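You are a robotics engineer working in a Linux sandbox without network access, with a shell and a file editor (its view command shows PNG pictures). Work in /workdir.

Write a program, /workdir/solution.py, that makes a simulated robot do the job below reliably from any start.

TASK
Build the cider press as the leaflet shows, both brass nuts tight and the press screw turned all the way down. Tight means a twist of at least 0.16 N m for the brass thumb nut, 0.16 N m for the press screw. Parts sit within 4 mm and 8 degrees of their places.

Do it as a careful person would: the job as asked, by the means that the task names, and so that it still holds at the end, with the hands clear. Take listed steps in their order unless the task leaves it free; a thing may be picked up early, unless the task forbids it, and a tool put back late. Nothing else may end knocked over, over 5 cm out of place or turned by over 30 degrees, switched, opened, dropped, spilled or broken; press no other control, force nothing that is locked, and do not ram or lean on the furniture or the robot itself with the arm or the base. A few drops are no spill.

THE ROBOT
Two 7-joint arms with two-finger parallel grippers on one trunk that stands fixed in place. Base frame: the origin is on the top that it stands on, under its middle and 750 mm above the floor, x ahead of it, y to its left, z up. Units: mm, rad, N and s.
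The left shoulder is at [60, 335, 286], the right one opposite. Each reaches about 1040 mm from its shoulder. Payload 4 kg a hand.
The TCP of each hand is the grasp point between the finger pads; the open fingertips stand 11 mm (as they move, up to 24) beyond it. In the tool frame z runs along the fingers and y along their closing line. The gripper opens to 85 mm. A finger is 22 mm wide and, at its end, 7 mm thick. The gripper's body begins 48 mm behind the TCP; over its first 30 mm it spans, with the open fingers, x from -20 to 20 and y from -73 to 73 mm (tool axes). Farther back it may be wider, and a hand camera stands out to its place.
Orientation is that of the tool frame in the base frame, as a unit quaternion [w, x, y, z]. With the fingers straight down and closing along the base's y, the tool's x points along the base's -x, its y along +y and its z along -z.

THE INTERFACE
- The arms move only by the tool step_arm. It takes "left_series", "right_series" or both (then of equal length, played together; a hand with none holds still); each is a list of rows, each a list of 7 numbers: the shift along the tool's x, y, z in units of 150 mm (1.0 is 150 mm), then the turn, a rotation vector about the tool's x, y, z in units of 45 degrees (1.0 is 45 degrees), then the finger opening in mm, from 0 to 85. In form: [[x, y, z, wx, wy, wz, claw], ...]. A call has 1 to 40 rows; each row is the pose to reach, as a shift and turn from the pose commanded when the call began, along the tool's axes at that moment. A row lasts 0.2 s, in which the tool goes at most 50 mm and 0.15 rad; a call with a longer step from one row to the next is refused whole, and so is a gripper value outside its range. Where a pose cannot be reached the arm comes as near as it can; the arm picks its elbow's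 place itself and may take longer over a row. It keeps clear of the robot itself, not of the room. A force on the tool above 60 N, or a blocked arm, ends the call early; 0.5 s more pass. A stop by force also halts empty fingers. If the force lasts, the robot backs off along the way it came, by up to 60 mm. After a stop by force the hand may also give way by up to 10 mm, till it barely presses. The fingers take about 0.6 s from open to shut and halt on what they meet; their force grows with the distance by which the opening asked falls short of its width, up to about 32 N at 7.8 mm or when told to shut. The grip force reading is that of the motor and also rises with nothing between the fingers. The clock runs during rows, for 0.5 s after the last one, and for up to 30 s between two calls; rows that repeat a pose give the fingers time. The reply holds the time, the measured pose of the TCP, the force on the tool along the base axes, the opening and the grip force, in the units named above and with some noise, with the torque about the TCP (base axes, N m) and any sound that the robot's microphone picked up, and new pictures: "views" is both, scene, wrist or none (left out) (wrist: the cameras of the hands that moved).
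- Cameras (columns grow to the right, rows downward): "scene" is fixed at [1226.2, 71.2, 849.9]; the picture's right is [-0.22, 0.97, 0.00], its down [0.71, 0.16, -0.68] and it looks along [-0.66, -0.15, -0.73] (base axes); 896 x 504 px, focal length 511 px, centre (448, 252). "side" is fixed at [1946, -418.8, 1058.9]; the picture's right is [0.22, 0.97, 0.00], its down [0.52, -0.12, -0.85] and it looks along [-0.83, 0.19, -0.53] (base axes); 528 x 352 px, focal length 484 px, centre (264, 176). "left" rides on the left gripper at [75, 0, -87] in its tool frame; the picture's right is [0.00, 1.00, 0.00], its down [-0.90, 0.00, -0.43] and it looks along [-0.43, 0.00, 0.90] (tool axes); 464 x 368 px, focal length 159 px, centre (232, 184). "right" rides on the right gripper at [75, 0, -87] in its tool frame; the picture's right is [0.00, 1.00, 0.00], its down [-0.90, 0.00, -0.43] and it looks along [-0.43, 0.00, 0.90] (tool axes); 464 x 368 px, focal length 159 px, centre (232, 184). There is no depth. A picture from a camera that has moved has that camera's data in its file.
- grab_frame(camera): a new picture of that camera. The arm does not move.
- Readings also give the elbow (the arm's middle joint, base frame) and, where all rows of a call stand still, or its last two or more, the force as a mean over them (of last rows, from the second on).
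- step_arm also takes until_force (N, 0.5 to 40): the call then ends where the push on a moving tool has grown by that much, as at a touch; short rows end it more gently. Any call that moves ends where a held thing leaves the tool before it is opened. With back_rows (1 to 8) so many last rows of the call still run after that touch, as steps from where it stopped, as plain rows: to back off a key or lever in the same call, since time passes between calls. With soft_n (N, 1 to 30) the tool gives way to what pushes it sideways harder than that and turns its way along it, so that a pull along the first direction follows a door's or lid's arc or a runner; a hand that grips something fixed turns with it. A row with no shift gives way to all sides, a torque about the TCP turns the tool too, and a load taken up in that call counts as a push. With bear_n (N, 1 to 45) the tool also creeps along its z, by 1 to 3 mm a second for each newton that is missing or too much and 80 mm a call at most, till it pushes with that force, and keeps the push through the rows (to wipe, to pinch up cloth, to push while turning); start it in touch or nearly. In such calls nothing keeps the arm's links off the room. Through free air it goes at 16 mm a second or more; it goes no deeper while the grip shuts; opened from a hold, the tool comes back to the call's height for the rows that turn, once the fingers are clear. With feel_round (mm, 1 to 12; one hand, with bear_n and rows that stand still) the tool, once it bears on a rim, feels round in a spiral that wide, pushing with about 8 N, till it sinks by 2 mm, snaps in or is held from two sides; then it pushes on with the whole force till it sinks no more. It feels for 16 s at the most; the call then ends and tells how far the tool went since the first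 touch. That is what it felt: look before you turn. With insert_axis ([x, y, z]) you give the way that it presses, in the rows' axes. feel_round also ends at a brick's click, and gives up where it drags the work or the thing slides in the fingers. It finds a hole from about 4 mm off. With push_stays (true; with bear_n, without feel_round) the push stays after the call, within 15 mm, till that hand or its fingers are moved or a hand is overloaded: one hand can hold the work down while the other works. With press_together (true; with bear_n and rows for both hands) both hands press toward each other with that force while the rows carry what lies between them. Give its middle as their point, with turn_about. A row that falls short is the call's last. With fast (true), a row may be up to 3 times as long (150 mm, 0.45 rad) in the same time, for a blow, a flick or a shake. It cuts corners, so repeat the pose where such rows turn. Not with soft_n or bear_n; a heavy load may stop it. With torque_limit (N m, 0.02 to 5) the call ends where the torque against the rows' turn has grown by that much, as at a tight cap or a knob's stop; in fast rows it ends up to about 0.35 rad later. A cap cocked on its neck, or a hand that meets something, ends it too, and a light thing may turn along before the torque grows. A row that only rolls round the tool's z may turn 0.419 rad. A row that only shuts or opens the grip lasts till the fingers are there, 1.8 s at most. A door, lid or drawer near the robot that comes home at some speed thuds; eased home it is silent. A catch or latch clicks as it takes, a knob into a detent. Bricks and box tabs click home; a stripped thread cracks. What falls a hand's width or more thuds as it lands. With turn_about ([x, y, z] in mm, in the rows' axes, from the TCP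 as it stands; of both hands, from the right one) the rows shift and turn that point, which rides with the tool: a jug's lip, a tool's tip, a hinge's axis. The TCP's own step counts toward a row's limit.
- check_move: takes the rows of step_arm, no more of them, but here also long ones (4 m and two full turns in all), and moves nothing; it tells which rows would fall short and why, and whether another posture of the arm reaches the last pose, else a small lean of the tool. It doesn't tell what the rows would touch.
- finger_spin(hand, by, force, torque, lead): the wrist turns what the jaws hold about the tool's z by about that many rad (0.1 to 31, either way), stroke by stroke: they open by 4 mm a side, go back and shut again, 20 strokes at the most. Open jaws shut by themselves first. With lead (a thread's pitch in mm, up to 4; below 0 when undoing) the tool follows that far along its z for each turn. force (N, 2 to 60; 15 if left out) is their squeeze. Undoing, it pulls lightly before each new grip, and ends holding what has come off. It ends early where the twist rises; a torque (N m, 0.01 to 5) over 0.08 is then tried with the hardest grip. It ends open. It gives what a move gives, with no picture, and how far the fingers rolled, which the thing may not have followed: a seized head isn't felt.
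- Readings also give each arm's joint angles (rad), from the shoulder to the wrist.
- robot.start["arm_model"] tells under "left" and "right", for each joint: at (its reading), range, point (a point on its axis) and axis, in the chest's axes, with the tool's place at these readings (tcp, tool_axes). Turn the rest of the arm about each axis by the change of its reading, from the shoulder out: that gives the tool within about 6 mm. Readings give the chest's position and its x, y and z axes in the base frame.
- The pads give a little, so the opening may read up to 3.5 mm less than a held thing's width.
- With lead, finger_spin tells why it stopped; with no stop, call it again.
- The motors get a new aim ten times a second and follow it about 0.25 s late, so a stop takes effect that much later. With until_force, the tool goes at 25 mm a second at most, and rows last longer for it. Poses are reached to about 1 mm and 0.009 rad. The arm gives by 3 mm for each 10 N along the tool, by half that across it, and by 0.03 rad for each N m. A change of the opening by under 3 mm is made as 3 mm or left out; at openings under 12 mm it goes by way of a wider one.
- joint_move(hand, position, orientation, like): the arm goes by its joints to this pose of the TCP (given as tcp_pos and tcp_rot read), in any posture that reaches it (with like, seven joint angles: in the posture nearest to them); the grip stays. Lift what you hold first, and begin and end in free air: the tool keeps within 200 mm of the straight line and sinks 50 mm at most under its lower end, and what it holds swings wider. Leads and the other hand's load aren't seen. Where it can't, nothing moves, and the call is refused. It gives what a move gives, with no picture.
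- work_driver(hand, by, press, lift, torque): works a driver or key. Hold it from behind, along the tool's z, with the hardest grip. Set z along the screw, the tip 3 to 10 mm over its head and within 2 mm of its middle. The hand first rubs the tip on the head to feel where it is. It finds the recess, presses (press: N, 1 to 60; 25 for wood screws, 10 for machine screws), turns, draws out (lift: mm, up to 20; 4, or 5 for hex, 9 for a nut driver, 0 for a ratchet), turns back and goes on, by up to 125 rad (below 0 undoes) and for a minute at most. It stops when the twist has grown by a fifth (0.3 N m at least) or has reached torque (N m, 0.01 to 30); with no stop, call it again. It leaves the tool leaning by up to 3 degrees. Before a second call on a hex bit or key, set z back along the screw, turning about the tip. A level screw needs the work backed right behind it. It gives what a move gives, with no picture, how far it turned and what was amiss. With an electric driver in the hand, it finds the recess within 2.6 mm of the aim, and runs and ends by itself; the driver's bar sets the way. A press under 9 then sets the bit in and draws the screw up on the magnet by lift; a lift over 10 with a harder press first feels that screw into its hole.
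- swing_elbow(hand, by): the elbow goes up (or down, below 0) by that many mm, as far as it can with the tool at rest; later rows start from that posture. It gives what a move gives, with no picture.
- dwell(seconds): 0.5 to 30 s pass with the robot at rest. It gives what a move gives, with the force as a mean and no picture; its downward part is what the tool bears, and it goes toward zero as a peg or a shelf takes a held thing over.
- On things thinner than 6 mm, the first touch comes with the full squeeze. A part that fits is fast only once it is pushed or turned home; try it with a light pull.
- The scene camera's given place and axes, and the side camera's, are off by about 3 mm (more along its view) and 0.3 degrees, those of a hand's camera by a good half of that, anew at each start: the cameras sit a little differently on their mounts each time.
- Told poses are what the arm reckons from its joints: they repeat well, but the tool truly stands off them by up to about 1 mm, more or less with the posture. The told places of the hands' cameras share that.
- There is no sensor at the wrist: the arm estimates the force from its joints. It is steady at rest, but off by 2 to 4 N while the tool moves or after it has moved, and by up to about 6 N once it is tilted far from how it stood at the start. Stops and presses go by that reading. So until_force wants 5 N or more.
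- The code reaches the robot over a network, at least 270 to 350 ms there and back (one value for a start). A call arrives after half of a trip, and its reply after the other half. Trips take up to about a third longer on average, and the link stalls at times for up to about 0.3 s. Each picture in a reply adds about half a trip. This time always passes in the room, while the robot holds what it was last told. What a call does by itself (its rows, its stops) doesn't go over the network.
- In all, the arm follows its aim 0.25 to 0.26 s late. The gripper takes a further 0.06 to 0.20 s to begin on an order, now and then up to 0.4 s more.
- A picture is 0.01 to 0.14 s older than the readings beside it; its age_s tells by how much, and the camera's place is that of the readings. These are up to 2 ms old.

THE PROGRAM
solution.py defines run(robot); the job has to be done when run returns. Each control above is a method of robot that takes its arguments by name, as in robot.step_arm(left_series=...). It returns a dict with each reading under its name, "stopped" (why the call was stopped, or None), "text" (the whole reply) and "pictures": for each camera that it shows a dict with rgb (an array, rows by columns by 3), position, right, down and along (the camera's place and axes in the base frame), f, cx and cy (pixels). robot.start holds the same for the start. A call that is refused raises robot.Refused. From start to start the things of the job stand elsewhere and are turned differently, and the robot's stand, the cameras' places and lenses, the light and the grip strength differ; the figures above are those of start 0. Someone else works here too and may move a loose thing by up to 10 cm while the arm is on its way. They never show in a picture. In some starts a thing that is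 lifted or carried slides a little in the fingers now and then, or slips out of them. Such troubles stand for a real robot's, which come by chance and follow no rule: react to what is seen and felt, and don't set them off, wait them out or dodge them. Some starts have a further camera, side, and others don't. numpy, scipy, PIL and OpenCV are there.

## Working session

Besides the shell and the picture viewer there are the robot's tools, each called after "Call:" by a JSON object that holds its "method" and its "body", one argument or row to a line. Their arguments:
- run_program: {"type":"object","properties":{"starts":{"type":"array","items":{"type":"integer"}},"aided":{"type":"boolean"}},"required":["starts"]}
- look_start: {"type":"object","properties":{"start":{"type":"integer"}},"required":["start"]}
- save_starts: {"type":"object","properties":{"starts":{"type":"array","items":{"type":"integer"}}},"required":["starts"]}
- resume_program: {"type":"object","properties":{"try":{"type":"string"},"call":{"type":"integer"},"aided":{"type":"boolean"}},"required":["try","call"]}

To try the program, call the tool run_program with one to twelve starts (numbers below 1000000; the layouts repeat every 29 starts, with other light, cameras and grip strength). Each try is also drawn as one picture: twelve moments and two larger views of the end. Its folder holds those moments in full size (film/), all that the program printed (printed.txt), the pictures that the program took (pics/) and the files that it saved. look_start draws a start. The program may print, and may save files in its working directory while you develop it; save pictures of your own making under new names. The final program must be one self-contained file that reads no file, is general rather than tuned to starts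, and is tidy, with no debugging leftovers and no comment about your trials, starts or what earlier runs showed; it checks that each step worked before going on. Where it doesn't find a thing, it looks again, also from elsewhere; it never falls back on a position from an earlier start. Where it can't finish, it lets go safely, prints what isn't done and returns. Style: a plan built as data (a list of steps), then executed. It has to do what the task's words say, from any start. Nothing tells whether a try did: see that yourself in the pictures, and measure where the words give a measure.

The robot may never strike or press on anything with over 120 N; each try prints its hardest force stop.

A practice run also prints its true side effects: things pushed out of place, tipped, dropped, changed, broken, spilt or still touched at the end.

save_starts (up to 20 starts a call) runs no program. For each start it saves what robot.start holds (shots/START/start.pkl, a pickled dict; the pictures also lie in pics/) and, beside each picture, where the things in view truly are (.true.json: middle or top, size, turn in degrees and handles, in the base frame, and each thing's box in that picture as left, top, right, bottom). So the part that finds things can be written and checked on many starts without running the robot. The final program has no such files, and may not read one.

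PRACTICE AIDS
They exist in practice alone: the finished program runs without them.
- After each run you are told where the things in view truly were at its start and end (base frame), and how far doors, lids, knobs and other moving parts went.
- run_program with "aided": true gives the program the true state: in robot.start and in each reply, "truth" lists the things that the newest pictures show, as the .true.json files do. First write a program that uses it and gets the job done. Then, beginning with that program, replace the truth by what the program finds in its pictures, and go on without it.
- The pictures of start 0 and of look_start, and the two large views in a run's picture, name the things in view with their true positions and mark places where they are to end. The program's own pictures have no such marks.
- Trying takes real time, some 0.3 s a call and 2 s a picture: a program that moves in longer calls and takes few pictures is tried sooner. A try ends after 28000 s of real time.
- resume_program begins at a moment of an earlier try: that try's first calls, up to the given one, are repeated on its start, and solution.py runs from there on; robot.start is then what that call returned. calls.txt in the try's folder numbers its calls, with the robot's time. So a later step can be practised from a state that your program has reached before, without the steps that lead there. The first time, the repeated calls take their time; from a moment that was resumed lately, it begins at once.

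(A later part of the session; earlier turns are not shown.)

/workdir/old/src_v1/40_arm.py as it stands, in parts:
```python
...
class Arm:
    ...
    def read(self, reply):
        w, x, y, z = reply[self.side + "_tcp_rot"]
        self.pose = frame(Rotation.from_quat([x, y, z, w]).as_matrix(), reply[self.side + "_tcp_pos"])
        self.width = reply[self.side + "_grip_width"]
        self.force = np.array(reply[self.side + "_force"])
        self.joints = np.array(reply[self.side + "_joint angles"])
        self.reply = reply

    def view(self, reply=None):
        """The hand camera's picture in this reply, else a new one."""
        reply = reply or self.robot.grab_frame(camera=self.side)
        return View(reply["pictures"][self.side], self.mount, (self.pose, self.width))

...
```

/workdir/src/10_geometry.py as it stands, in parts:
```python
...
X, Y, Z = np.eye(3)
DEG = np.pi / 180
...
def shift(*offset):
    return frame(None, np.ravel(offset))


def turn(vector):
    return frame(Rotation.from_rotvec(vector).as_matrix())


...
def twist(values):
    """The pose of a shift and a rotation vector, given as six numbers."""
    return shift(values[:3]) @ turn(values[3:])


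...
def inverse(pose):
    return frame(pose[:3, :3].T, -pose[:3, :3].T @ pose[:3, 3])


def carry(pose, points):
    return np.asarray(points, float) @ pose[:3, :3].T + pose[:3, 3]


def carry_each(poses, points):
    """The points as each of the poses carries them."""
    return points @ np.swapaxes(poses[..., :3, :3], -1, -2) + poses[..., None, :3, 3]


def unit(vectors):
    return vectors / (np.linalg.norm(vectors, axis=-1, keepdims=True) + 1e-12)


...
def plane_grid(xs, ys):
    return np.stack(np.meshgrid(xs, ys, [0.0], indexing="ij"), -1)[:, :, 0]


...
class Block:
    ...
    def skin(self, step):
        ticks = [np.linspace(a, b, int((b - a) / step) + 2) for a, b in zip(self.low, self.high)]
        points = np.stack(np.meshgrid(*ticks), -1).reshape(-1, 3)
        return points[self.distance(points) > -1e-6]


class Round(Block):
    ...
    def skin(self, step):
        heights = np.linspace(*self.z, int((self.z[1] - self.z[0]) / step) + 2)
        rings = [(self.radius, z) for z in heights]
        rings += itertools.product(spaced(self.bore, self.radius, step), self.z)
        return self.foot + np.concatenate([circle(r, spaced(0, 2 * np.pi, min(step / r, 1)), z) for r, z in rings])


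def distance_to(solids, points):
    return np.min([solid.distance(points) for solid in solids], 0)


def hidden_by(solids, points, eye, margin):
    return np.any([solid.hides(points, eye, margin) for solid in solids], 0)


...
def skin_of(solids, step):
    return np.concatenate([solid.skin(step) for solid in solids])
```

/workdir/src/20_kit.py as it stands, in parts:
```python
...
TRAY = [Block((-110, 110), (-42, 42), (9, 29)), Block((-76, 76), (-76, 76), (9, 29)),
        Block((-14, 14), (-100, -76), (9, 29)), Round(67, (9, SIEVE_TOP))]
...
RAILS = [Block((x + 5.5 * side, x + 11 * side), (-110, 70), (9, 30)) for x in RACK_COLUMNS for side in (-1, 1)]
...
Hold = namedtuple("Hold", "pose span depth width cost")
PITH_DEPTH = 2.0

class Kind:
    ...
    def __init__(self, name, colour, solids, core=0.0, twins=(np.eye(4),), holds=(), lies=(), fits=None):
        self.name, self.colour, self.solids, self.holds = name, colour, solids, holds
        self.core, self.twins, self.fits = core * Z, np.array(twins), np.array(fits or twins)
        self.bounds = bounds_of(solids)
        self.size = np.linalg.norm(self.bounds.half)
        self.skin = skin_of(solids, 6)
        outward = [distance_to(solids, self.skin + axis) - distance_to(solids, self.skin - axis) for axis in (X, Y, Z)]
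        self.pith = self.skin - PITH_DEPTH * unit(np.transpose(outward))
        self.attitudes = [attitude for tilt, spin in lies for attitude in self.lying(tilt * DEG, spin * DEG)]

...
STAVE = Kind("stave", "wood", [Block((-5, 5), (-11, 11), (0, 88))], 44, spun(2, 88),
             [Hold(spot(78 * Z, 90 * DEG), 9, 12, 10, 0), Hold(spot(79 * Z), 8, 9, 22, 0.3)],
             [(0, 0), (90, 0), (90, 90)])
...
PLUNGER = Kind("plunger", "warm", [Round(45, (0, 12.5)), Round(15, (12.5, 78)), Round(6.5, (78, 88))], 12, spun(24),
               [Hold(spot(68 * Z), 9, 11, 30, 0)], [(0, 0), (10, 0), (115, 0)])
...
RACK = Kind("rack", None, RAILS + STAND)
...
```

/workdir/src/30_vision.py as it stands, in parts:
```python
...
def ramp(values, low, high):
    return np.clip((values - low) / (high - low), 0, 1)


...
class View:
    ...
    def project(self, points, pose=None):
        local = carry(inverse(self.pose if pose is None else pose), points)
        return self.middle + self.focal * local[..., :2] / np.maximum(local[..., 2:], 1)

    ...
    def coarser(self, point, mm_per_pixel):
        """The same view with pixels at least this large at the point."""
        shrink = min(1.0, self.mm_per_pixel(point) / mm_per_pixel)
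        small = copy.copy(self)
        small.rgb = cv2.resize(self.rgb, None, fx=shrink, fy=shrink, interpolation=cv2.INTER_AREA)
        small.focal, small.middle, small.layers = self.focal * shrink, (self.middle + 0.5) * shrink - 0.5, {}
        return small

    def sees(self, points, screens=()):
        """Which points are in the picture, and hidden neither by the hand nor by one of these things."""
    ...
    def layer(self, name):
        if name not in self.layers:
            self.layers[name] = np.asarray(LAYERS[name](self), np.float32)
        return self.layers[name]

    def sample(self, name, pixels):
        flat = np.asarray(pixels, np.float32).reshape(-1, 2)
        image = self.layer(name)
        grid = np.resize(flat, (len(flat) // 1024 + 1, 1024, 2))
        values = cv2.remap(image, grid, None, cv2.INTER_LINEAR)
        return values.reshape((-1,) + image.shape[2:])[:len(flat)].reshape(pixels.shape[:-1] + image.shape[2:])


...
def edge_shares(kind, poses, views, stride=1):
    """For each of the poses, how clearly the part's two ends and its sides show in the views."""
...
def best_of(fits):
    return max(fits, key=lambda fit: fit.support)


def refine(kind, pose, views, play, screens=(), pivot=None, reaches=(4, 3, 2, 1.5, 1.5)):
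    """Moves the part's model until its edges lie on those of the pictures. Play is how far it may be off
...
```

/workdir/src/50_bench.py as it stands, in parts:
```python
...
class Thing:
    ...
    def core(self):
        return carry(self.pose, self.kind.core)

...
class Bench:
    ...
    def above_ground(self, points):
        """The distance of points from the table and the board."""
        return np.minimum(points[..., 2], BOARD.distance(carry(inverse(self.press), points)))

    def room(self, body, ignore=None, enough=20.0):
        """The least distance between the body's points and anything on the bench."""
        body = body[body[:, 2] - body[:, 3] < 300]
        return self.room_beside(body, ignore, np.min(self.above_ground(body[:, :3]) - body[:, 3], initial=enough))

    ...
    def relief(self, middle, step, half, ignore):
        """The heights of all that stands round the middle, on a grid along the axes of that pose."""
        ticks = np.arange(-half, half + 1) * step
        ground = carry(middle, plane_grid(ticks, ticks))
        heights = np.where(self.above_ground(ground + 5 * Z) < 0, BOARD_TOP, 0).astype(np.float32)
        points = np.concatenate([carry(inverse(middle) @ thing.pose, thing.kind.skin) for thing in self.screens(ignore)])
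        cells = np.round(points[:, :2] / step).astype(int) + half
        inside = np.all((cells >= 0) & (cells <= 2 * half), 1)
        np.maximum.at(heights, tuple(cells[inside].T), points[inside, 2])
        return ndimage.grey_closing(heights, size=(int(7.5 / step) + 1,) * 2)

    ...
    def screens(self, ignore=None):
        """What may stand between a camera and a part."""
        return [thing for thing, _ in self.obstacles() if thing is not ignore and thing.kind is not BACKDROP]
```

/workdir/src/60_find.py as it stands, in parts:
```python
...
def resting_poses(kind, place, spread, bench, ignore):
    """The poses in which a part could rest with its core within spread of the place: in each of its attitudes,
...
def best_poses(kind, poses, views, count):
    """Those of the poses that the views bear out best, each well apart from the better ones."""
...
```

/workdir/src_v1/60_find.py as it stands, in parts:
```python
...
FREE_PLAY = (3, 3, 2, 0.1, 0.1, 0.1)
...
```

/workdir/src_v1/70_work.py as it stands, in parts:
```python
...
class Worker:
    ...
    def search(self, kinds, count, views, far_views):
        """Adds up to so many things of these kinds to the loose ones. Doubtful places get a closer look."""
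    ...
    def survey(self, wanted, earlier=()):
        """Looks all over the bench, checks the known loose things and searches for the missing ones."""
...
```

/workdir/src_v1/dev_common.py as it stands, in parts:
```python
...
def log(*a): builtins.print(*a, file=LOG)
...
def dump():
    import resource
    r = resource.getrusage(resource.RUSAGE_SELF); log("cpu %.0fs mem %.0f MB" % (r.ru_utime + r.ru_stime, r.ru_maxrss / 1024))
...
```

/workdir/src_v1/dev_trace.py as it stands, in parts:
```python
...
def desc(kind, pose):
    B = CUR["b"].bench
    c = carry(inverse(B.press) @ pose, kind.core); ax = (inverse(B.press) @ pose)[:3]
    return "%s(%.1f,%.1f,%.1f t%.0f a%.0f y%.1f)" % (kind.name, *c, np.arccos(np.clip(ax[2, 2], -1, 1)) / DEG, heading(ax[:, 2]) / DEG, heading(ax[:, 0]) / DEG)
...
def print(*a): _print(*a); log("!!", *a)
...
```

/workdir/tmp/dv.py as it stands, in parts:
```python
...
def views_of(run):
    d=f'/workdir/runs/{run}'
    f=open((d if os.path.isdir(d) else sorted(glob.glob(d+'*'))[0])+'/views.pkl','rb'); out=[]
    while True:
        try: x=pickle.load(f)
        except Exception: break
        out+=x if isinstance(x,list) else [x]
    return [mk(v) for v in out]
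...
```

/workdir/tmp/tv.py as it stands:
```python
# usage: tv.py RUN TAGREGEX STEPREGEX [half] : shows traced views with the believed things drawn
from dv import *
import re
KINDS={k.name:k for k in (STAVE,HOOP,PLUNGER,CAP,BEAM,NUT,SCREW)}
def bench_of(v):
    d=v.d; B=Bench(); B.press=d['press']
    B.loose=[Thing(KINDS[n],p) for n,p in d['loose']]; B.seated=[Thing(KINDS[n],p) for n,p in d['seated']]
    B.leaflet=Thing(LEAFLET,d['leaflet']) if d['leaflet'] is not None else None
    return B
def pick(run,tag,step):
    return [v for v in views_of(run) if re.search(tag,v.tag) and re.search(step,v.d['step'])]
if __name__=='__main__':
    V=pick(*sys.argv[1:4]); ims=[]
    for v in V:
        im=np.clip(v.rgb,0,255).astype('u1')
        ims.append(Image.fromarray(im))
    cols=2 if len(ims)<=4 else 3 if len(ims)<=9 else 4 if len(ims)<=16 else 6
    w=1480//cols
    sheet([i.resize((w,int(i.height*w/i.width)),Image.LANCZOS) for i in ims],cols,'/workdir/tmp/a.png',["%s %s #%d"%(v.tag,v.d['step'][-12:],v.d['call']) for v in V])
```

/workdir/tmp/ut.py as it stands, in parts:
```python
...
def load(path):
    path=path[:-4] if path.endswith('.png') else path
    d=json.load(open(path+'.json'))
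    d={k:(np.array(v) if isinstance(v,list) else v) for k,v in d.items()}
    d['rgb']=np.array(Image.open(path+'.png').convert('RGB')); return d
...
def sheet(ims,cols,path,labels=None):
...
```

```bash
cd /workdir/tmp; cat > t_d1.py <<'E'
from tv import *
cv2.setNumThreads(1)
def drops(run,rx='stave'):
    V=views_of(run); log=open(f'/workdir/runs/{run}/log.txt').read()
    ats=[np.array(x.split(),float) for x in re.findall(r'AT \[(.*?)\]',log)]
    steps=[]
    for v in V:
        if v.tag=='trial' and v.d['step'] not in steps: steps.append(v.d['step'])
    for s,at in zip(steps,ats):
        if re.search(rx,s): yield s,at,[v for v in V if v.tag=='trial' and v.d['step']==s]
def truth_of(vs,name):
    out=[]
    for v in vs:
        for t in v.d['truth'] or []:
            if name in t['name'] and 'centre' in t and not any(np.linalg.norm(np.subtract(t['centre'],o['centre']))<2 for o in out): out.append(t)
    return out
if __name__=='__main__':
  for run in sys.argv[1:]:
    old=[]
    for s,at,vs in drops(run):
        B=bench_of(vs[0]); t=time.time()
        T=[x for x in truth_of(vs,'stave') if min(np.linalg.norm(k.core-x['centre']) for k in B.loose+B.seated)>5]
        new=[x for x in T if not any(np.linalg.norm(np.subtract(x['centre'],o['centre']))<3 for o in old)]; old+=new
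        print(run,s,'new:',[(carry(inverse(B.press),x['centre']).round().tolist(),x['tilt'],int(np.linalg.norm((x['centre']-at)[:2]))) for x in new])
        poses=resting_poses(STAVE,at,110,B,None); t1=time.time()
        rough=[v.coarser(at,1.8) for v in vs]
        tr=list(best_poses(STAVE,poses,rough,27)); t2=time.time(); out=[]
        for k,p in enumerate(tr):
            f=refine(STAVE,p,vs,FREE_PLAY,B.screens()); sk=carry(f.pose,STAVE.skin)
            if B.above_ground(sk).min()<-3 or B.room(np.insert(sk,3,0,1))<-5.5: continue
            d=[np.linalg.norm(carry(f.pose,STAVE.core)-x['centre']) for x in T]+[99]; j=int(np.argmin(d))
            out.append((f.support,k,d[j],'NEW' if d[j]<4 and T[j] in new else 'old' if d[j]<4 else '---',edge_shares(STAVE,f.pose[None],vs)[0],desc(B,f)))
        seen=set(); n=0
        for o in sorted(out,key=lambda o:-o[0]):
            if (o[3]=='NEW' and 'NEW' not in seen) or (o[3]=='---' and n<1):
                print('    %s s%.2f k%d d%.0f'%(o[3],o[0],o[1],o[2]),o[4],o[5]); seen.add(o[3]); n+=o[3]=='---'
        if s.endswith('3'): print('    n',len(poses),'%.1f %.1f %.1f'%(t1-t,t2-t1,time.time()-t2))
E
(python t_d1.py 022_start0 022_start2 > o1.txt 2>&1 &  python t_d1.py 022_start8 022_start3 > o2.txt 2>&1; wait); cat o1.txt o2.txt
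```

```text
022_start0 set stave 3 new: [([-113.0, 75.0, 20.0], 90, 87)]
    --- s0.44 k18 d94 [0.17 0.15 0.46] stave(-19.3,81.6,21.1 t91 a0 y90.3)
    n 343358 2.2 12.3 1.7
022_start0 set stave 6 new: [([-220.0, 39.0, 25.0], 78, 86)]
    NEW s0.57 k10 d1 [0.3  0.4  0.35] stave(-219.4,39.6,25.9 t77 a130 y179.0)
    --- s0.40 k4 d99 [0.11 0.18 0.28] stave(-24.7,136.2,13.6 t94 a2 y90.0)
022_start0 set stave 7 new: [([-304.0, -55.0, 20.0], 90, 153)]
    --- s0.40 k19 d6 [0.21 0.2  0.25] stave(-116.1,74.3,25.4 t90 a85 y175.2)
022_start0 set stave 9 new: [([-258.0, 19.0, 53.0], 0, 62)]
    NEW s0.51 k0 d0 [0.47 0.34 0.34] stave(-257.8,19.3,52.8 t1 a29 y7.2)
    --- s0.48 k14 d29 [0.11 0.18 0.48] stave(-278.9,-44.1,30.4 t90 a90 y-179.9)
022_start0 set stave 10 new: [([-194.0, -71.0, 36.0], 79, 31)]
    --- s0.48 k14 d45 [0.17 0.2  0.46] stave(-238.9,-5.9,20.6 t90 a90 y-179.9)
022_start0 set stave 11 new: [([-323.0, 25.0, 20.0], 90, 86)]
    --- s0.39 k14 d47 [0.11 0.24 0.47] stave(-281.9,-15.4,30.9 t88 a90 y-179.9)
022_start2 set stave 2 new: [([13.0, -3.0, 47.0], 90, 39)]
    NEW s0.65 k1 d2 [0.6  0.62 0.59] stave(14.3,-2.3,45.7 t90 a165 y100.1)
    --- s0.45 k12 d16 [0.13 0.19 0.46] stave(-1.9,2.2,45.9 t89 a165 y110.4)
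022_start2 set stave 6 new: [([13.0, 51.0, 71.0], 0, 0)]
    --- s0.35 k2 d8 [0.34 0.25 0.32] stave(15.4,2.1,52.9 t91 a165 y-105.3)
022_start2 set stave 7 new: [([-98.0, 104.0, 20.0], 90, 79)]
    NEW s0.68 k9 d1 [0.22 0.5  0.46] stave(-98.1,105.0,19.8 t90 a68 y157.6)
    --- s0.54 k19 d16 [0.13 0.14 0.38] stave(-92.3,119.3,19.8 t90 a68 y157.7)
022_start2 set stave 10 new: [([-141.0, -52.0, 53.0], 0, 7)]
    --- s0.53 k25 d99 [0.14 0.15 0.45] stave(-239.4,-15.3,31.3 t90 a90 y-179.6)
    NEW s0.51 k0 d2 [0.42 0.34 0.41] stave(-140.1,-52.5,52.1 t0 a-50 y49.5)
022_start2 set stave 11 new: [([-324.0, -22.0, 53.0], 0, 67)]
    --- s0.50 k6 d61 [0.13 0.22 0.41] stave(-362.1,-63.5,30.2 t89 a90 y-179.5)
022_start2 set stave 12 new: [([-323.0, -78.0, 20.0], 90, 114), ([-324.0, 20.0, 53.0], 0, 59)]
    --- s0.47 k0 d66 [0.22 0.18 0.49] stave(-279.0,-26.8,42.9 t90 a90 y-179.7)
022_start8 set stave 3 new: [([-28.0, 95.0, 32.0], 113, 82)]
    NEW s0.65 k20 d0 [0.43 0.39 0.52] stave(-27.5,95.5,31.9 t113 a85 y-75.9)
    --- s0.36 k12 d58 [0.33 0.15 0.32] stave(28.5,81.6,35.3 t80 a-3 y89.9)
    n 338480 2.3 12.5 1.6
022_start8 set stave 4 new: [([4.0, 2.0, 47.0], 90, 57)]
    NEW s0.69 k1 d2 [0.51 0.35 0.61] stave(5.0,2.7,45.7 t90 a16 y102.6)
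    --- s0.41 k24 d55 [0.08 0.13 0.42] stave(25.5,84.1,38.5 t91 a179 y-90.9)
022_start8 set stave 6 new: [([-182.0, 11.0, 20.0], 90, 59)]
    --- s0.59 k11 d57 [0.25 0.17 0.54] stave(-234.5,-7.6,31.3 t90 a90 y179.7)
    NEW s0.23 k3 d4 [0.47 0.23 0.18] stave(-184.8,11.0,22.5 t96 a-3 y-149.3)
022_start8 set stave 8 new: [([-272.0, -38.0, 67.0], 0, 57), ([-191.0, -8.0, 26.0], 93, 37), ([-181.0, 8.0, 14.0], 90, 47)]
    --- s0.58 k26 d52 [0.14 0.21 0.43] stave(-239.1,-26.7,19.1 t90 a90 y179.9)
    NEW s0.44 k17 d2 [0.24 0.32 0.39] stave(-192.3,-8.4,28.1 t77 a173 y-156.4)
022_start8 set stave 9 new: [([-58.0, -21.0, 48.0], 70, 26)]
    NEW s0.35 k6 d3 [0.19 0.14 0.45] stave(-60.1,-20.5,46.3 t79 a9 y40.6)
    --- s0.28 k4 d39 [0.16 0.34 0.18] stave(-147.4,8.4,33.1 t75 a-5 y90.7)
022_start8 set stave 12 new: [([-364.0, 38.0, 53.0], 0, 33)]
    --- s0.54 k3 d56 [0.23 0.19 0.45] stave(-242.1,15.5,28.6 t90 a90 y179.9)
    NEW s0.54 k9 d1 [0.26 0.28 0.48] stave(-363.2,38.6,53.4 t0 a-126 y-1.4)
022_start3 set stave 1 new: [([-239.0, -80.0, 53.0], 0, 67)]
    NEW s0.55 k0 d0 [0.38 0.36 0.29] stave(-238.4,-80.4,52.9 t1 a-89 y-1.3)
    --- s0.39 k18 d22 [0.32 0.1  0.3 ] stave(-239.5,-102.1,54.0 t1 a-14 y-0.2)
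022_start3 set stave 3 new: [([-234.0, 41.0, 53.0], 7, 89)]
    --- s0.43 k4 d60 [0.21 0.14 0.56] stave(-235.2,-14.9,32.1 t90 a90 y-179.4)
    n 372815 2.2 13.2 2.2
022_start3 set stave 4 new: [([-173.0, -34.0, 53.0], 0, 59)]
    NEW s0.54 k3 d0 [0.43 0.26 0.39] stave(-172.5,-34.4,53.0 t0 a173 y6.9)
    --- s0.37 k21 d36 [0.29 0.15 0.23] stave(-201.2,-56.3,50.4 t28 a8 y-0.0)
022_start3 set stave 8 new: [([-110.0, 11.0, 52.0], 19, 44)]
    --- s0.48 k17 d9 [0.21 0.07 0.41] stave(-107.8,10.3,60.8 t19 a-30 y150.7)
022_start3 set stave 10 new: [([-365.0, -79.0, 53.0], 0, 63)]
    --- s0.58 k13 d69 [0.17 0.15 0.46] stave(-286.2,0.3,31.6 t90 a90 y-180.0)
    NEW s0.49 k0 d1 [0.43 0.46 0.44] stave(-364.4,-78.6,52.2 t1 a106 y-0.4)
022_start3 set stave 12 new: [([-77.0, -15.0, 71.0], 0, 44)]
    --- s0.50 k8 d99 [0.2  0.35 0.28] stave(0.2,82.4,20.0 t88 a-0 y89.8)
```

```bash
cd /workdir/tmp; cat > t_d2.py <<'E'
from t_d1 import *
res=[]
for run in sys.argv[2:]:
    old=[]
    for s,at,vs in drops(run):
        B=bench_of(vs[0])
        T=[x for x in truth_of(vs,'stave') if min(np.linalg.norm(k.core-x['centre']) for k in B.loose+B.seated)>5]
        new=[x for x in T if not any(np.linalg.norm(np.subtract(x['centre'],o['centre']))<3 for o in old)]; old+=new
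        for x in new:
            c=np.array(x['centre'],float); yaws=np.arange(0,360,10)*DEG
            P=np.array([shift(c)@turn(Z*y)@turn(Y*x['tilt']*DEG)@turn(Z*r)@shift(-STAVE.core) for y in yaws for r in np.arange(0,180,15)*DEG])
            tr=list(best_poses(STAVE,P,vs,6))
            f=best_of(refine(STAVE,p,vs,(.7,.7,.7,.05,.05,.05),B.screens()) for p in tr)
            res.append((run,s,f.pose))
            R=resting_poses(STAVE,c+(1,2,0),41,B,None); cor=STAVE.skin[[0,15,-1,-16]]
            d=np.linalg.norm(carry_each(R,cor)[:,None]-carry_each(f.pose@STAVE.twins,cor),axis=-1).max(-1).min(-1)
            rough=[v.coarser(at,1.8) for v in vs]; near=R[np.argsort(d)[:5]]
            sh=edge_shares(STAVE,near,rough); sh=sh[(sh+.05).prod(1).argmax()]
            print(run[-1],s[-2:],desc(B,f),'s%.2f'%f.support,edge_shares(STAVE,f.pose[None],vs)[0],'near %.0f'%d.min(),sh,[round(float(v.sees(carry(f.pose,STAVE.skin),B.screens()).mean()),1) for v in vs])
pickle.dump(res,open(f'true_{sys.argv[1]}.pkl','wb'))
E
(python t_d2.py a 022_start0 022_start2 022_start5 > o1.txt 2>&1 &  python t_d2.py b 022_start8 022_start3 > o2.txt 2>&1; wait); cat o1.txt o2.txt
```

```text
0  3 stave(-112.3,75.0,19.6 t90 a-95 y-5.0) s0.69 [0.37 0.28 0.41] near 5 [0.21 0.18 0.25] [0.5, 0.9, 0.7, 0.7]
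0  6 stave(-219.2,40.0,24.9 t79 a131 y151.6) s0.44 [0.29 0.4  0.36] near 12 [0.19 0.17 0.2 ] [0.9, 0.7, 0.6, 0.9]
0  7 stave(-305.6,-55.0,20.0 t89 a89 y178.8) s0.52 [0.12 0.17 0.37] near 4 [0.12 0.17 0.42] [0.7, 0.5, 0.9, 0.4]
0  9 stave(-257.9,19.4,52.7 t0 a33 y6.6) s0.53 [0.47 0.35 0.33] near 4 [0.42 0.25 0.28] [0.9, 1.0, 0.8, 0.9]
0 10 stave(-193.1,-70.7,35.4 t79 a7 y9.2) s0.57 [0.38 0.32 0.42] near 8 [0.18 0.19 0.27] [0.8, 0.8, 0.8, 0.8]
0 11 stave(-322.9,24.9,19.4 t90 a90 y-180.0) s0.66 [0.08 0.23 0.42] near 16 [0.19 0.07 0.3 ] [0.2, 0.6, 0.3, 0.1]
2  2 stave(13.7,-2.3,46.1 t90 a165 y-13.8) s0.60 [0.6  0.62 0.6 ] near 5 [0.48 0.43 0.44] [0.5, 0.6, 0.4, 0.6]
2  6 stave(13.7,52.0,70.5 t1 a-77 y68.2) s0.41 [0.15 0.33 0.36] near 17 [0.36 0.12 0.33] [0.6, 0.8, 0.8, 0.7]
2  7 stave(-98.2,104.5,19.8 t90 a-112 y-22.5) s0.68 [0.5  0.21 0.44] near 4 [0.09 0.45 0.37] [0.9, 1.0, 0.9, 0.9]
2 10 stave(-140.2,-52.4,52.4 t0 a-42 y49.1) s0.50 [0.42 0.33 0.41] near 4 [0.33 0.21 0.34] [1.0, 1.0, 1.0, 0.9]
2 11 stave(-322.7,-23.2,52.7 t1 a16 y0.5) s0.48 [0.38 0.38 0.34] near 17 [0.23 0.19 0.14] [0.8, 0.9, 0.8, 0.8]
2 12 stave(-322.4,-78.6,19.4 t90 a-90 y0.3) s0.59 [0.28 0.36 0.4 ] near 14 [0.1  0.19 0.35] [0.6, 0.5, 0.3, 0.1]
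2 12 stave(-322.5,20.0,53.1 t0 a168 y-0.4) s0.47 [0.3  0.33 0.29] near 16 [0.15 0.18 0.18] [0.9, 0.9, 0.6, 0.8]
5  2 stave(19.8,38.3,46.4 t90 a78 y94.5) s0.72 [0.52 0.46 0.67] near 3 [0.37 0.42 0.57] [0.6, 0.7, 0.7, 0.7]
5  3 stave(-39.5,45.2,47.0 t90 a-174 y123.6) s0.68 [0.56 0.55 0.75] near 4 [0.27 0.42 0.58] [0.8, 0.8, 0.8, 0.8]
5  6 stave(-181.4,-28.3,13.8 t90 a166 y76.3) s0.55 [0.41 0.36 0.38] near 4 [0.37 0.33 0.33] [0.9, 0.5, 1.0, 0.4]
5  6 stave(20.8,34.5,46.3 t90 a77 y32.1) s0.68 [0.53 0.48 0.63] near 4 [0.5  0.35 0.49] [0.4, 0.7, 0.7, 0.7]
5 10 stave(-165.1,-59.6,76.8 t0 a-31 y125.2) s0.50 [0.32 0.34 0.41] near 5 [0.22 0.13 0.32] [0.9, 0.9, 0.9, 0.9]
5 11 stave(-104.3,-100.6,13.6 t90 a165 y-103.1) s0.57 [0.29 0.17 0.35] near 6 [0.21 0.15 0.26] [1.0, 1.0, 0.2, 1.0]
5 12 stave(24.3,38.0,46.4 t89 a78 y48.9) s0.73 [0.57 0.32 0.57] near 4 [0.55 0.26 0.4 ] [0.7, 0.3, 0.7, 0.5]
5 12 stave(-30.5,-20.8,85.4 t0 a-131 y-50.1) s0.53 [0.35 0.29 0.53] near 4 [0.23 0.19 0.3 ] [0.7, 0.7, 0.8, 0.5]
8  3 stave(-27.7,95.3,32.1 t113 a85 y-84.0) s0.61 [0.4  0.39 0.52] near 7 [0.29 0.29 0.32] [1.0, 1.0, 1.0, 0.9]
8  4 stave(4.5,2.5,46.5 t90 a16 y102.3) s0.65 [0.56 0.33 0.6 ] near 5 [0.42 0.32 0.5 ] [0.6, 0.5, 0.5, 0.6]
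8  6 stave(-182.1,11.6,20.1 t90 a169 y-101.1) s0.52 [0.36 0.27 0.41] near 9 [0.3  0.34 0.25] [1.0, 1.0, 0.7, 1.0]
8  8 stave(-272.5,-37.9,66.8 t0 a38 y15.4) s0.44 [0.22 0.33 0.31] near 9 [0.18 0.11 0.24] [0.9, 0.9, 0.6, 0.9]
8  8 stave(-191.2,-8.4,26.1 t93 a-6 y-143.0) s0.52 [0.38 0.12 0.4 ] near 11 [0.3  0.19 0.3 ] [1.0, 1.0, 0.9, 0.9]
8  8 stave(-181.5,8.2,13.8 t90 a-1 y13.1) s0.39 [0.22 0.29 0.35] near 2 [0.27 0.29 0.3 ] [1.0, 0.9, 1.0, 0.8]
8  9 stave(-58.0,-21.0,48.4 t70 a5 y34.2) s0.53 [0.48 0.27 0.54] near 11 [0.14 0.08 0.42] [1.0, 0.5, 0.9, 1.0]
8 12 stave(-363.4,38.4,53.1 t0 a13 y-2.1) s0.52 [0.29 0.28 0.47] near 3 [0.34 0.13 0.33] [0.9, 0.9, 0.7]
3  1 stave(-238.5,-80.6,52.9 t1 a-83 y178.8) s0.56 [0.39 0.39 0.42] near 17 [0.1  0.1  0.13] [0.9, 0.9, 0.7, 0.8]
3  3 stave(-234.4,41.1,52.7 t7 a-5 y-4.1) s0.49 [0.29 0.33 0.3 ] near 11 [0.27 0.19 0.19] [0.4, 0.9, 0.8, 0.4]
3  4 stave(-172.6,-34.6,52.9 t0 a132 y-171.4) s0.52 [0.44 0.26 0.38] near 4 [0.34 0.21 0.33] [0.7, 1.0, 1.0, 1.0]
3  8 stave(-110.3,11.6,51.9 t19 a-29 y-29.1) s0.62 [0.4  0.31 0.45] near 9 [0.31 0.12 0.18] [1.0, 0.4, 0.8, 0.9]
3 10 stave(-364.5,-78.8,52.7 t0 a122 y0.1) s0.46 [0.42 0.46 0.45] near 17 [0.17 0.15 0.06] [0.9, 0.9, 0.8, 0.8]
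3 12 stave(-76.8,-14.4,70.7 t0 a-100 y-84.2) s0.52 [0.32 0.39 0.45] near 4 [0.21 0.2  0.39] [0.9, 0.9, 0.4, 0.9]
```

```bash
cd /workdir && python - <<'E'
def sub(f,a,b,n=1):
    s=open(f).read(); assert s.count(a)>=1,(f,a); open(f,'w').write(s.replace(a,b,n))
K='src/20_kit.py'; V='src/30_vision.py'; B='src/50_bench.py'; F='src/60_find.py'
sub(K,"PITH_DEPTH * unit(np.transpose(outward))","PITH_DEPTH * np.clip(np.transpose(outward), -1, 1)")
sub(K,"PITH_DEPTH = 2.0","PITH_DEPTH = 2.3")
sub(B,"size=(int(7.5 / step) + 1,) * 2","size=(int(7 / step) + 1,) * 2")
E
cd tmp; cat > t_d3.py <<'E'
from t_d1 import *
POW=float(os.environ.get('POW',3)); MM=float(os.environ.get('MM',1.8))
def edge_clarity2(view, pixels, normals, inward, colour):
    doubled = np.stack([normals[..., 0] ** 2 - normals[..., 1] ** 2, 2 * normals[..., 0] * normals[..., 1]], -1)
    g=view.sample("grain", pixels)
    along = np.maximum((g * doubled).sum(-1), 0)
    along = along*(along/(np.linalg.norm(g,axis=-1)+1e-6))**POW
    inside, outside = (view.sample(colour, pixels + side * inward[..., None] * normals) for side in (1.5, -1.5))
    return along * np.where(inward, ramp(inside - outside, -0.6, 0.3), 0.5)
import dv; dv.edge_clarity=edge_clarity2
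TRUE=pickle.load(open('true_a.pkl','rb'))+pickle.load(open('true_b.pkl','rb'))
cor=STAVE.skin[[0,15,-1,-16]]
def dist(R,p): return np.linalg.norm(carry_each(R,cor)[:,None]-carry_each(p@STAVE.twins,cor),axis=-1).max(-1).min(-1)
def merit(P,views,stride=1): return ((edge_shares(STAVE,P,views,stride)+.03).prod(1))**(1/3)
def distinct(P,count,gap):
    marks=carry_each(P,cor); out=[]; idx=np.arange(len(P))
    while len(out)<count and len(idx):
        out.append(idx[0]); same=carry_each(P[idx[0]]@STAVE.twins,cor)
        idx=idx[np.linalg.norm(marks[idx][:,None]-same,axis=-1).max(-1).min(-1)>gap]
    return P[out]
rng=np.random.default_rng(0)
def climb(P,views):
    for size in (3,2.5,2,1.5,1,.7):
        d=rng.normal(size=(24,6))*size*np.array([.6,.6,.6,1/60,1/60,1/12]); d[0]=0
        D=np.array([shift(STAVE.core)@twist(x)@shift(-STAVE.core) for x in d])
        Q=P[:,None]@D; m=merit(Q.reshape(-1,4,4),views,2).reshape(len(P),-1)
        P=Q[np.arange(len(P)),m.argmax(1)]
    return P
for run in sys.argv[1:]:
    for s,at,vs in drops(run):
        B=bench_of(vs[0]); t=time.time()
        mine=[p for r,st,p in TRUE if r==run and st==s]; allp=[p for r,st,p in TRUE if r==run]+[k.pose for k in B.loose+B.seated if k.kind is STAVE]
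        if not mine: continue
        c=carry(mine[0],STAVE.core); at=at+(c-at)*.5*(1,1,0)
        P=resting_poses(STAVE,at,100,B,None); rough=[v.coarser(at,MM) for v in vs]
        P=P[np.argsort(-merit(P,rough,6))[:len(P)//10]]; P=P[np.argsort(-merit(P,rough))[:5000]]
        P=distinct(P,300,7).astype(float); d=dist(P,mine[0]); r0=np.flatnonzero(d<13)[:1]
        P=climb(P,rough); m=merit(P,vs); P=distinct(P[np.argsort(-m)],30,7); d=dist(P,mine[0]); r1=np.flatnonzero(d<7)[:1]
        m=merit(P,vs); cc=carry_each(P,STAVE.core[None])[:,0]; far=np.min([np.linalg.norm(cc-carry(p,STAVE.core),axis=1) for p in allp],0)>14
        k=np.flatnonzero(far)[0]
        print(run[-1],s[-2:],desc(B,Thing(STAVE,mine[0])),'rank',r0,r1,m[r1],d[r1],'true %.2f'%merit(mine[0][None],vs)[0],'false %.2f'%m[k],desc(B,Thing(STAVE,P[k])),'%.0fs'%(time.time()-t))
E
(python t_d3.py 022_start0 022_start2 022_start5 > o1.txt 2>&1 &  python t_d3.py 022_start8 022_start3 > o2.txt 2>&1; wait); cat o1.txt o2.txt
```

```text
0  3 stave(-112.3,75.0,19.6 t90 a-95 y-5.0) rank [66] [0] [0.31] [2.2] true 0.31 false 0.28 stave(-8.9,94.1,52.6 t6 a63 y89.5) 18s
0  6 stave(-219.2,40.0,24.9 t79 a131 y151.6) rank [102] [0] [0.33] [2.29] true 0.32 false 0.30 stave(-140.8,13.5,42.2 t48 a-178 y1.9) 19s
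0  7 stave(-305.6,-55.0,20.0 t89 a89 y178.8) rank [] [] [] [] true 0.18 false 0.30 stave(-237.2,-17.4,55.2 t3 a-31 y-0.5) 18s
0  9 stave(-257.9,19.4,52.7 t0 a33 y6.6) rank [0] [0] [0.34] [1.77] true 0.34 false 0.29 stave(-284.8,-41.8,44.6 t34 a37 y-0.9) 18s
0 10 stave(-193.1,-70.7,35.4 t79 a7 y9.2) rank [38] [0] [0.35] [1.44] true 0.33 false 0.28 stave(-234.7,-27.0,53.6 t6 a-20 y-2.0) 18s
0 11 stave(-322.9,24.9,19.4 t90 a90 y-180.0) rank [96] [] [] [] true 0.18 false 0.28 stave(-273.8,-6.6,68.5 t8 a8 y0.6) 17s
2  2 stave(13.7,-2.3,46.1 t90 a165 y-13.8) rank [0] [0] [0.56] [1.49] true 0.56 false 0.29 stave(-2.1,1.4,44.4 t96 a166 y6.4) 18s
2  6 stave(13.7,52.0,70.5 t1 a-77 y68.2) rank [] [] [] [] true 0.25 false 0.29 stave(-32.7,-8.9,75.3 t41 a85 y43.3) 18s
2  7 stave(-98.2,104.5,19.8 t90 a-112 y-22.5) rank [11] [1] [0.3] [5.74] true 0.32 false 0.27 stave(12.1,83.8,18.5 t91 a0 y90.3) 19s
2 10 stave(-140.2,-52.4,52.4 t0 a-42 y49.1) rank [4] [0] [0.34] [1.54] true 0.34 false 0.32 stave(-243.8,-6.1,17.7 t93 a93 y-179.1) 19s
2 11 stave(-322.7,-23.2,52.7 t1 a16 y0.5) rank [0] [0] [0.36] [1.33] true 0.34 false 0.28 stave(-270.8,-5.0,48.9 t32 a150 y7.8) 15s
2 12 stave(-322.4,-78.6,19.4 t90 a-90 y0.3) rank [19] [4] [0.3] [3.9] true 0.31 false 0.32 stave(-243.7,6.3,52.5 t9 a-175 y1.1) 16s
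5  2 stave(19.8,38.3,46.4 t90 a78 y94.5) rank [0] [0] [0.49] [1.5] true 0.50 false 0.28 stave(28.5,10.3,86.7 t30 a6 y-14.3) 9s
5  3 stave(-39.5,45.2,47.0 t90 a-174 y123.6) rank [1] [0] [0.56] [2.43] true 0.57 false 0.31 stave(-11.8,125.6,17.8 t95 a178 y-90.5) 9s
5  6 stave(-181.4,-28.3,13.8 t90 a166 y76.3) rank [2] [1] [0.35] [2.82] true 0.35 false 0.28 stave(-82.7,73.3,43.3 t90 a104 y-165.7) 10s
5 10 stave(-165.1,-59.6,76.8 t0 a-31 y125.2) rank [28] [1] [0.29] [2.68] true 0.32 false 0.28 stave(-194.6,10.1,43.9 t47 a3 y-0.9) 10s
5 11 stave(-104.3,-100.6,13.6 t90 a165 y-103.1) rank [45] [] [] [] true 0.24 false 0.29 stave(-180.5,-29.3,29.8 t68 a168 y154.3) 9s
5 12 stave(24.3,38.0,46.4 t89 a78 y48.9) rank [0] [0] [0.43] [2.41] true 0.42 false 0.28 stave(-2.6,75.2,42.6 t113 a162 y-89.8) 9s
8  3 stave(-27.7,95.3,32.1 t113 a85 y-84.0) rank [0] [0] [0.4] [2.22] true 0.38 false 0.28 stave(5.8,79.6,28.4 t84 a-0 y-87.3) 18s
8  4 stave(4.5,2.5,46.5 t90 a16 y102.3) rank [0] [0] [0.43] [4.49] true 0.44 false 0.28 stave(-109.3,-14.1,74.3 t1 a139 y-0.7) 18s
8  6 stave(-182.1,11.6,20.1 t90 a169 y-101.1) rank [3] [] [] [] true 0.29 false 0.31 stave(-248.2,8.7,47.9 t46 a44 y-4.2) 19s
8  8 stave(-272.5,-37.9,66.8 t0 a38 y15.4) rank [] [] [] [] true 0.25 false 0.35 stave(-238.0,3.1,56.9 t1 a70 y-0.7) 16s
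8  9 stave(-58.0,-21.0,48.4 t70 a5 y34.2) rank [156] [0] [0.38] [2.99] true 0.39 false 0.26 stave(-147.0,12.3,29.7 t105 a177 y-93.1) 18s
8 12 stave(-363.4,38.4,53.1 t0 a13 y-2.1) rank [125] [] [] [] true 0.31 false 0.37 stave(-323.8,-7.9,48.5 t6 a-158 y0.2) 13s
3  1 stave(-238.5,-80.6,52.9 t1 a-83 y178.8) rank [0] [0] [0.36] [4.13] true 0.37 false 0.29 stave(-244.6,8.5,56.9 t9 a135 y2.6) 19s
3  3 stave(-234.4,41.1,52.7 t7 a-5 y-4.1) rank [30] [] [] [] true 0.27 false 0.28 stave(-228.6,-36.7,70.1 t2 a123 y1.0) 19s
3  4 stave(-172.6,-34.6,52.9 t0 a132 y-171.4) rank [3] [0] [0.32] [1.16] true 0.32 false 0.31 stave(-223.1,-10.4,30.7 t86 a88 y-179.4) 20s
3  8 stave(-110.3,11.6,51.9 t19 a-29 y-29.1) rank [19] [0] [0.34] [1.61] true 0.34 false 0.28 stave(-109.1,34.3,40.4 t89 a90 y-179.5) 18s
3 10 stave(-364.5,-78.8,52.7 t0 a122 y0.1) rank [0] [0] [0.42] [1.58] true 0.42 false 0.30 stave(-307.1,-39.5,60.3 t24 a151 y1.9) 16s
3 12 stave(-76.8,-14.4,70.7 t0 a-100 y-84.2) rank [0] [0] [0.34] [2.34] true 0.35 false 0.28 stave(-34.4,79.1,41.3 t91 a2 y92.0) 18s
```

```bash
cd /workdir/tmp; cat > t_d4.py <<'E'
from t_d1 import *
ims=[]
for run,st in (('022_start0','stave 11'),('022_start2','stave 12'),('022_start8','stave 8'),('022_start3','stave 8'),('022_start5','stave 11')):
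    s,at,vs=next(drops(run,st)); v=vs[0]
    im=v.layer('smooth')[:250,70:400]+8; r,g,b=np.moveaxis(np.log(im),-1,0)
    a1=r-g; a2=g-b
    row=[v.rgb[:250,70:400]]
    for x,lo,hi in ((a1,.05,.45),(a1-.3*a2,.0,.25),(a1+.35*(g-5.4),0,.25)):
        row.append(cv2.applyColorMap((ramp(x,lo,hi)*255).astype('u1'),cv2.COLORMAP_VIRIDIS)[...,::-1])
    ims+=[Image.fromarray(np.ascontiguousarray(x)) for x in row]
sheet(ims,4,'/workdir/tmp/a.png',['']*len(ims))
E
python t_d4.py
```

```text
(no output)
```

View /workdir/tmp/a.png

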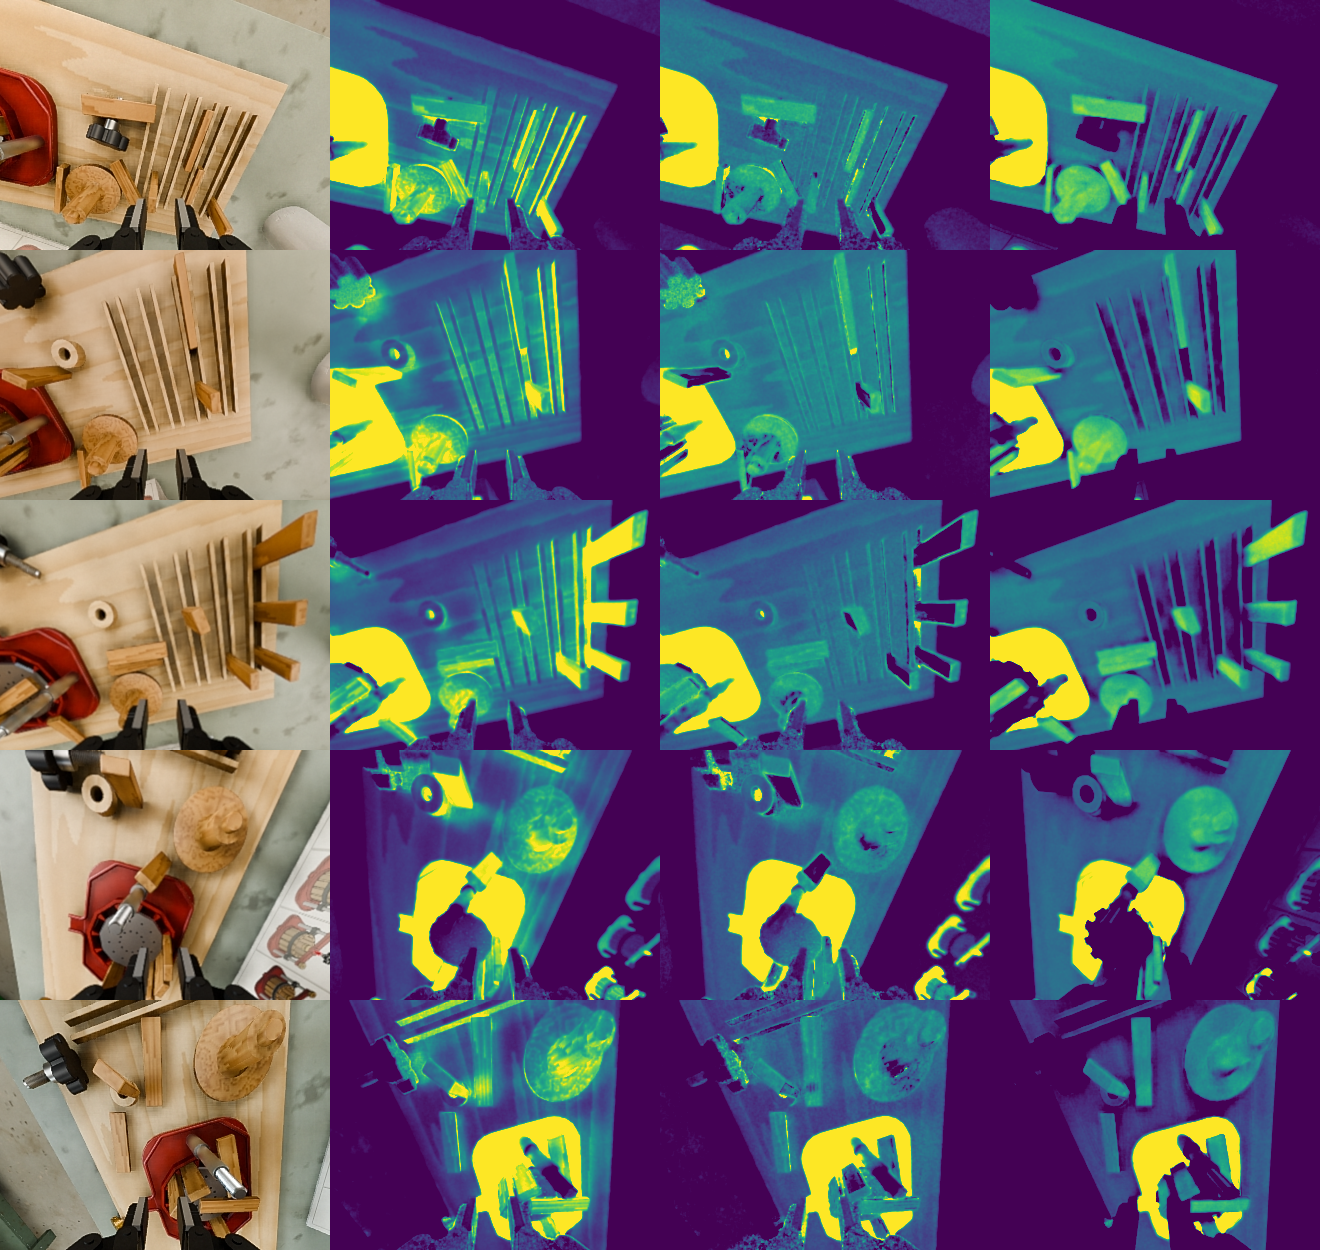

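```bash
cd /workdir/tmp; cat > t_d5.py <<'E'
from t_d1 import *
TRUE=pickle.load(open('true_a.pkl','rb'))+pickle.load(open('true_b.pkl','rb'))
BP=plane_grid(np.arange(-390,391,15.),np.arange(-145,126,15.)).reshape(-1,3)+9*Z
BP=BP[distance_to(TRAY+RAILS,BP)>12]
def ref(v,press):
    p=carry(press,BP); c=v.sample('smooth',v.project(p[v.sees(p)]))
    return np.median(c[c[:,1]>=np.median(c[:,1])],0)
def faces(v,th,screens):
    k=th.kind; P=skin_of(k.solids,3); eye=carry(inverse(th.pose),v.eye); P=P[~hidden_by(k.solids,P,eye,-.2)]
    P=P[hidden_by(k.solids,eye+3*(P-eye),eye,-2)]; W=carry(th.pose,P); return v.sample('smooth',v.project(W[v.sees(W,screens)])) if len(W) else np.zeros((0,3))
Xs=[];Ys=[];G=[]
runs=['022_start%d'%k for k in (0,2,5,8,3)]+RUNS
for gi,run in enumerate(runs):
    if run.startswith('022'):
        items=[(v,bench_of(v),[Thing(STAVE,p) for r,st,p in TRUE if r==run and st==s],[Thing(STAVE,p) for r,st,p in TRUE if r==run]) for s,at,vs in drops(run) for v in vs]
    else:
        B,vs,room,T=survey(run); d=pickle.load(open(f'stock_{run}.pkl','rb')); B.loose=[Thing(KINDS[n],p) for n,p in d['loose']]
        items=[(v,B,[t for t in B.loose if t.kind is PLUNGER]+[t for t in B.loose if t.kind is STAVE][::4],[]) for v in vs]
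    for v,B,oak,others in items:
        R=ref(v,B.press); sc=B.screens()+others
        pos=np.concatenate([faces(v,t,B.screens(t)) for t in oak]+[np.zeros((0,3))])
        neg=faces(v,Thing(RACK,B.press),B.screens()[:1]+B.screens()[2:]+others)
        p=carry(B.press,plane_grid(np.arange(-390,391,5.),np.arange(-145,126,5.)).reshape(-1,3)+9.6*Z); neg=np.r_[neg[::4],v.sample('smooth',v.project(p[v.sees(p,sc)]))[::3]]
        for c,y in ((pos,1),(neg,0)):
            c=c[(c[:,0]-c[:,1]-1.5*np.maximum(c[:,1]-c[:,2],0))/(c[:,0]+30)<.05]
            Xs.append(np.c_[c,np.tile(R,(len(c),1))]); Ys.append(np.full(len(c),y)); G.append(np.full(len(c),gi))
Xs,Ys,G=map(np.concatenate,(Xs,Ys,G)); np.savez('oak.npz',X=Xs,Y=Ys,G=G); print(len(Ys),Ys.mean())
E
python t_d5.py; cat > t_d6.py <<'E'
import numpy as np; from scipy import optimize
np.set_printoptions(precision=2,suppress=True,linewidth=200)
d=np.load('oak.npz'); X,Y,G=d['X'],d['Y'],d['G']; k=np.r_[np.flatnonzero(Y==1)[::3],np.flatnonzero(Y==0)[::8]]; X,Y,G=X[k].astype(float),Y[k],G[k]
W=np.where(Y,1/Y.mean(),1/(1-Y.mean()))/np.bincount(G)[G]
def fit(F,name):
    F=np.c_[F,np.ones(len(F))]
    def f(w):
        p=1/(1+np.exp(-np.clip(F@w,-30,30))); q=.02+.96*p; return -(W*(Y*np.log(q)+(1-Y)*np.log(1-q))).sum(), F.T@(-W*(Y/q-(1-Y)/(1-q))*.96*p*(1-p))
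    w=optimize.minimize(f,np.zeros(F.shape[1]),jac=True).x; p=F@w>0
    print(name,w,'hit %.2f false %.3f'%(p[Y==1].mean(),p[Y==0].mean())); print('   ',np.array([p[(Y==1)&(G==g)].mean() for g in range(16)]),'\n   ',np.array([p[(Y==0)&(G==g)].mean() for g in range(16)]))
for off in (8,40,150):
    L=np.log((X[:,:3]+off)/(X[:,3:]+off)); fit(L,'log%d'%off)
L=X[:,:3]/X[:,3:]-1; fit(L,'lin'); fit(np.c_[L,L[:,1]**2],'lin+q')
L=np.log((X[:,:3]+40)/(X[:,3:]+40)); fit(np.c_[L,L[:,1]**2],'log+q')
E
python t_d6.py
```

```text
394498 0.30844262835299546
log8 [ 123.15 -113.1     8.78   -5.87] hit 0.95 false 0.052
    [0.94 0.99 0.96 0.99 0.95 0.98 0.9  0.96 0.98 0.93 0.98 0.89 0.94 0.95 0.97 0.94] 
    [0.05 0.08 0.05 0.05 0.05 0.06 0.02 0.04 0.05 0.09 0.02 0.03 0.04 0.05 0.12 0.02]
log40 [ 174.07 -188.29   28.85   -6.79] hit 0.96 false 0.050
    [0.93 0.97 0.96 0.99 0.95 0.99 0.93 0.96 0.98 0.94 0.99 0.91 0.96 0.96 0.98 0.95] 
    [0.05 0.06 0.05 0.05 0.05 0.06 0.02 0.03 0.05 0.1  0.03 0.03 0.04 0.04 0.12 0.01]
log150 [ 318.57 -402.61   92.     -7.42] hit 0.96 false 0.050
    [0.92 0.95 0.97 0.99 0.95 0.99 0.95 0.95 0.98 0.96 0.98 0.94 0.97 0.96 0.98 0.95] 
    [0.04 0.04 0.05 0.05 0.05 0.06 0.03 0.03 0.05 0.12 0.03 0.04 0.05 0.04 0.12 0.01]
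lin [ 210.89 -268.28   61.52   -8.47] hit 0.96 false 0.050
    [0.92 0.98 0.97 0.99 0.94 0.99 0.94 0.96 0.99 0.96 0.99 0.9  0.96 0.97 0.98 0.95] 
    [0.05 0.07 0.04 0.05 0.04 0.06 0.02 0.03 0.06 0.11 0.03 0.03 0.04 0.04 0.11 0.02]
lin+q [ 233.58 -264.69   58.46   23.26   -7.  ] hit 0.96 false 0.045
    [0.95 0.99 0.98 0.99 0.95 1.   0.93 0.97 0.99 0.97 0.99 0.89 0.96 0.97 0.99 0.96] 
    [0.05 0.07 0.04 0.04 0.04 0.05 0.02 0.03 0.04 0.09 0.03 0.03 0.03 0.04 0.1  0.01]
log+q [ 195.89 -197.95   29.49    8.88   -6.23] hit 0.96 false 0.047
    [0.93 0.98 0.97 0.99 0.95 0.99 0.92 0.95 0.99 0.96 0.99 0.9  0.96 0.96 0.98 0.94] 
    [0.05 0.06 0.04 0.05 0.04 0.05 0.02 0.03 0.04 0.09 0.02 0.03 0.04 0.04 0.11 0.01]
```

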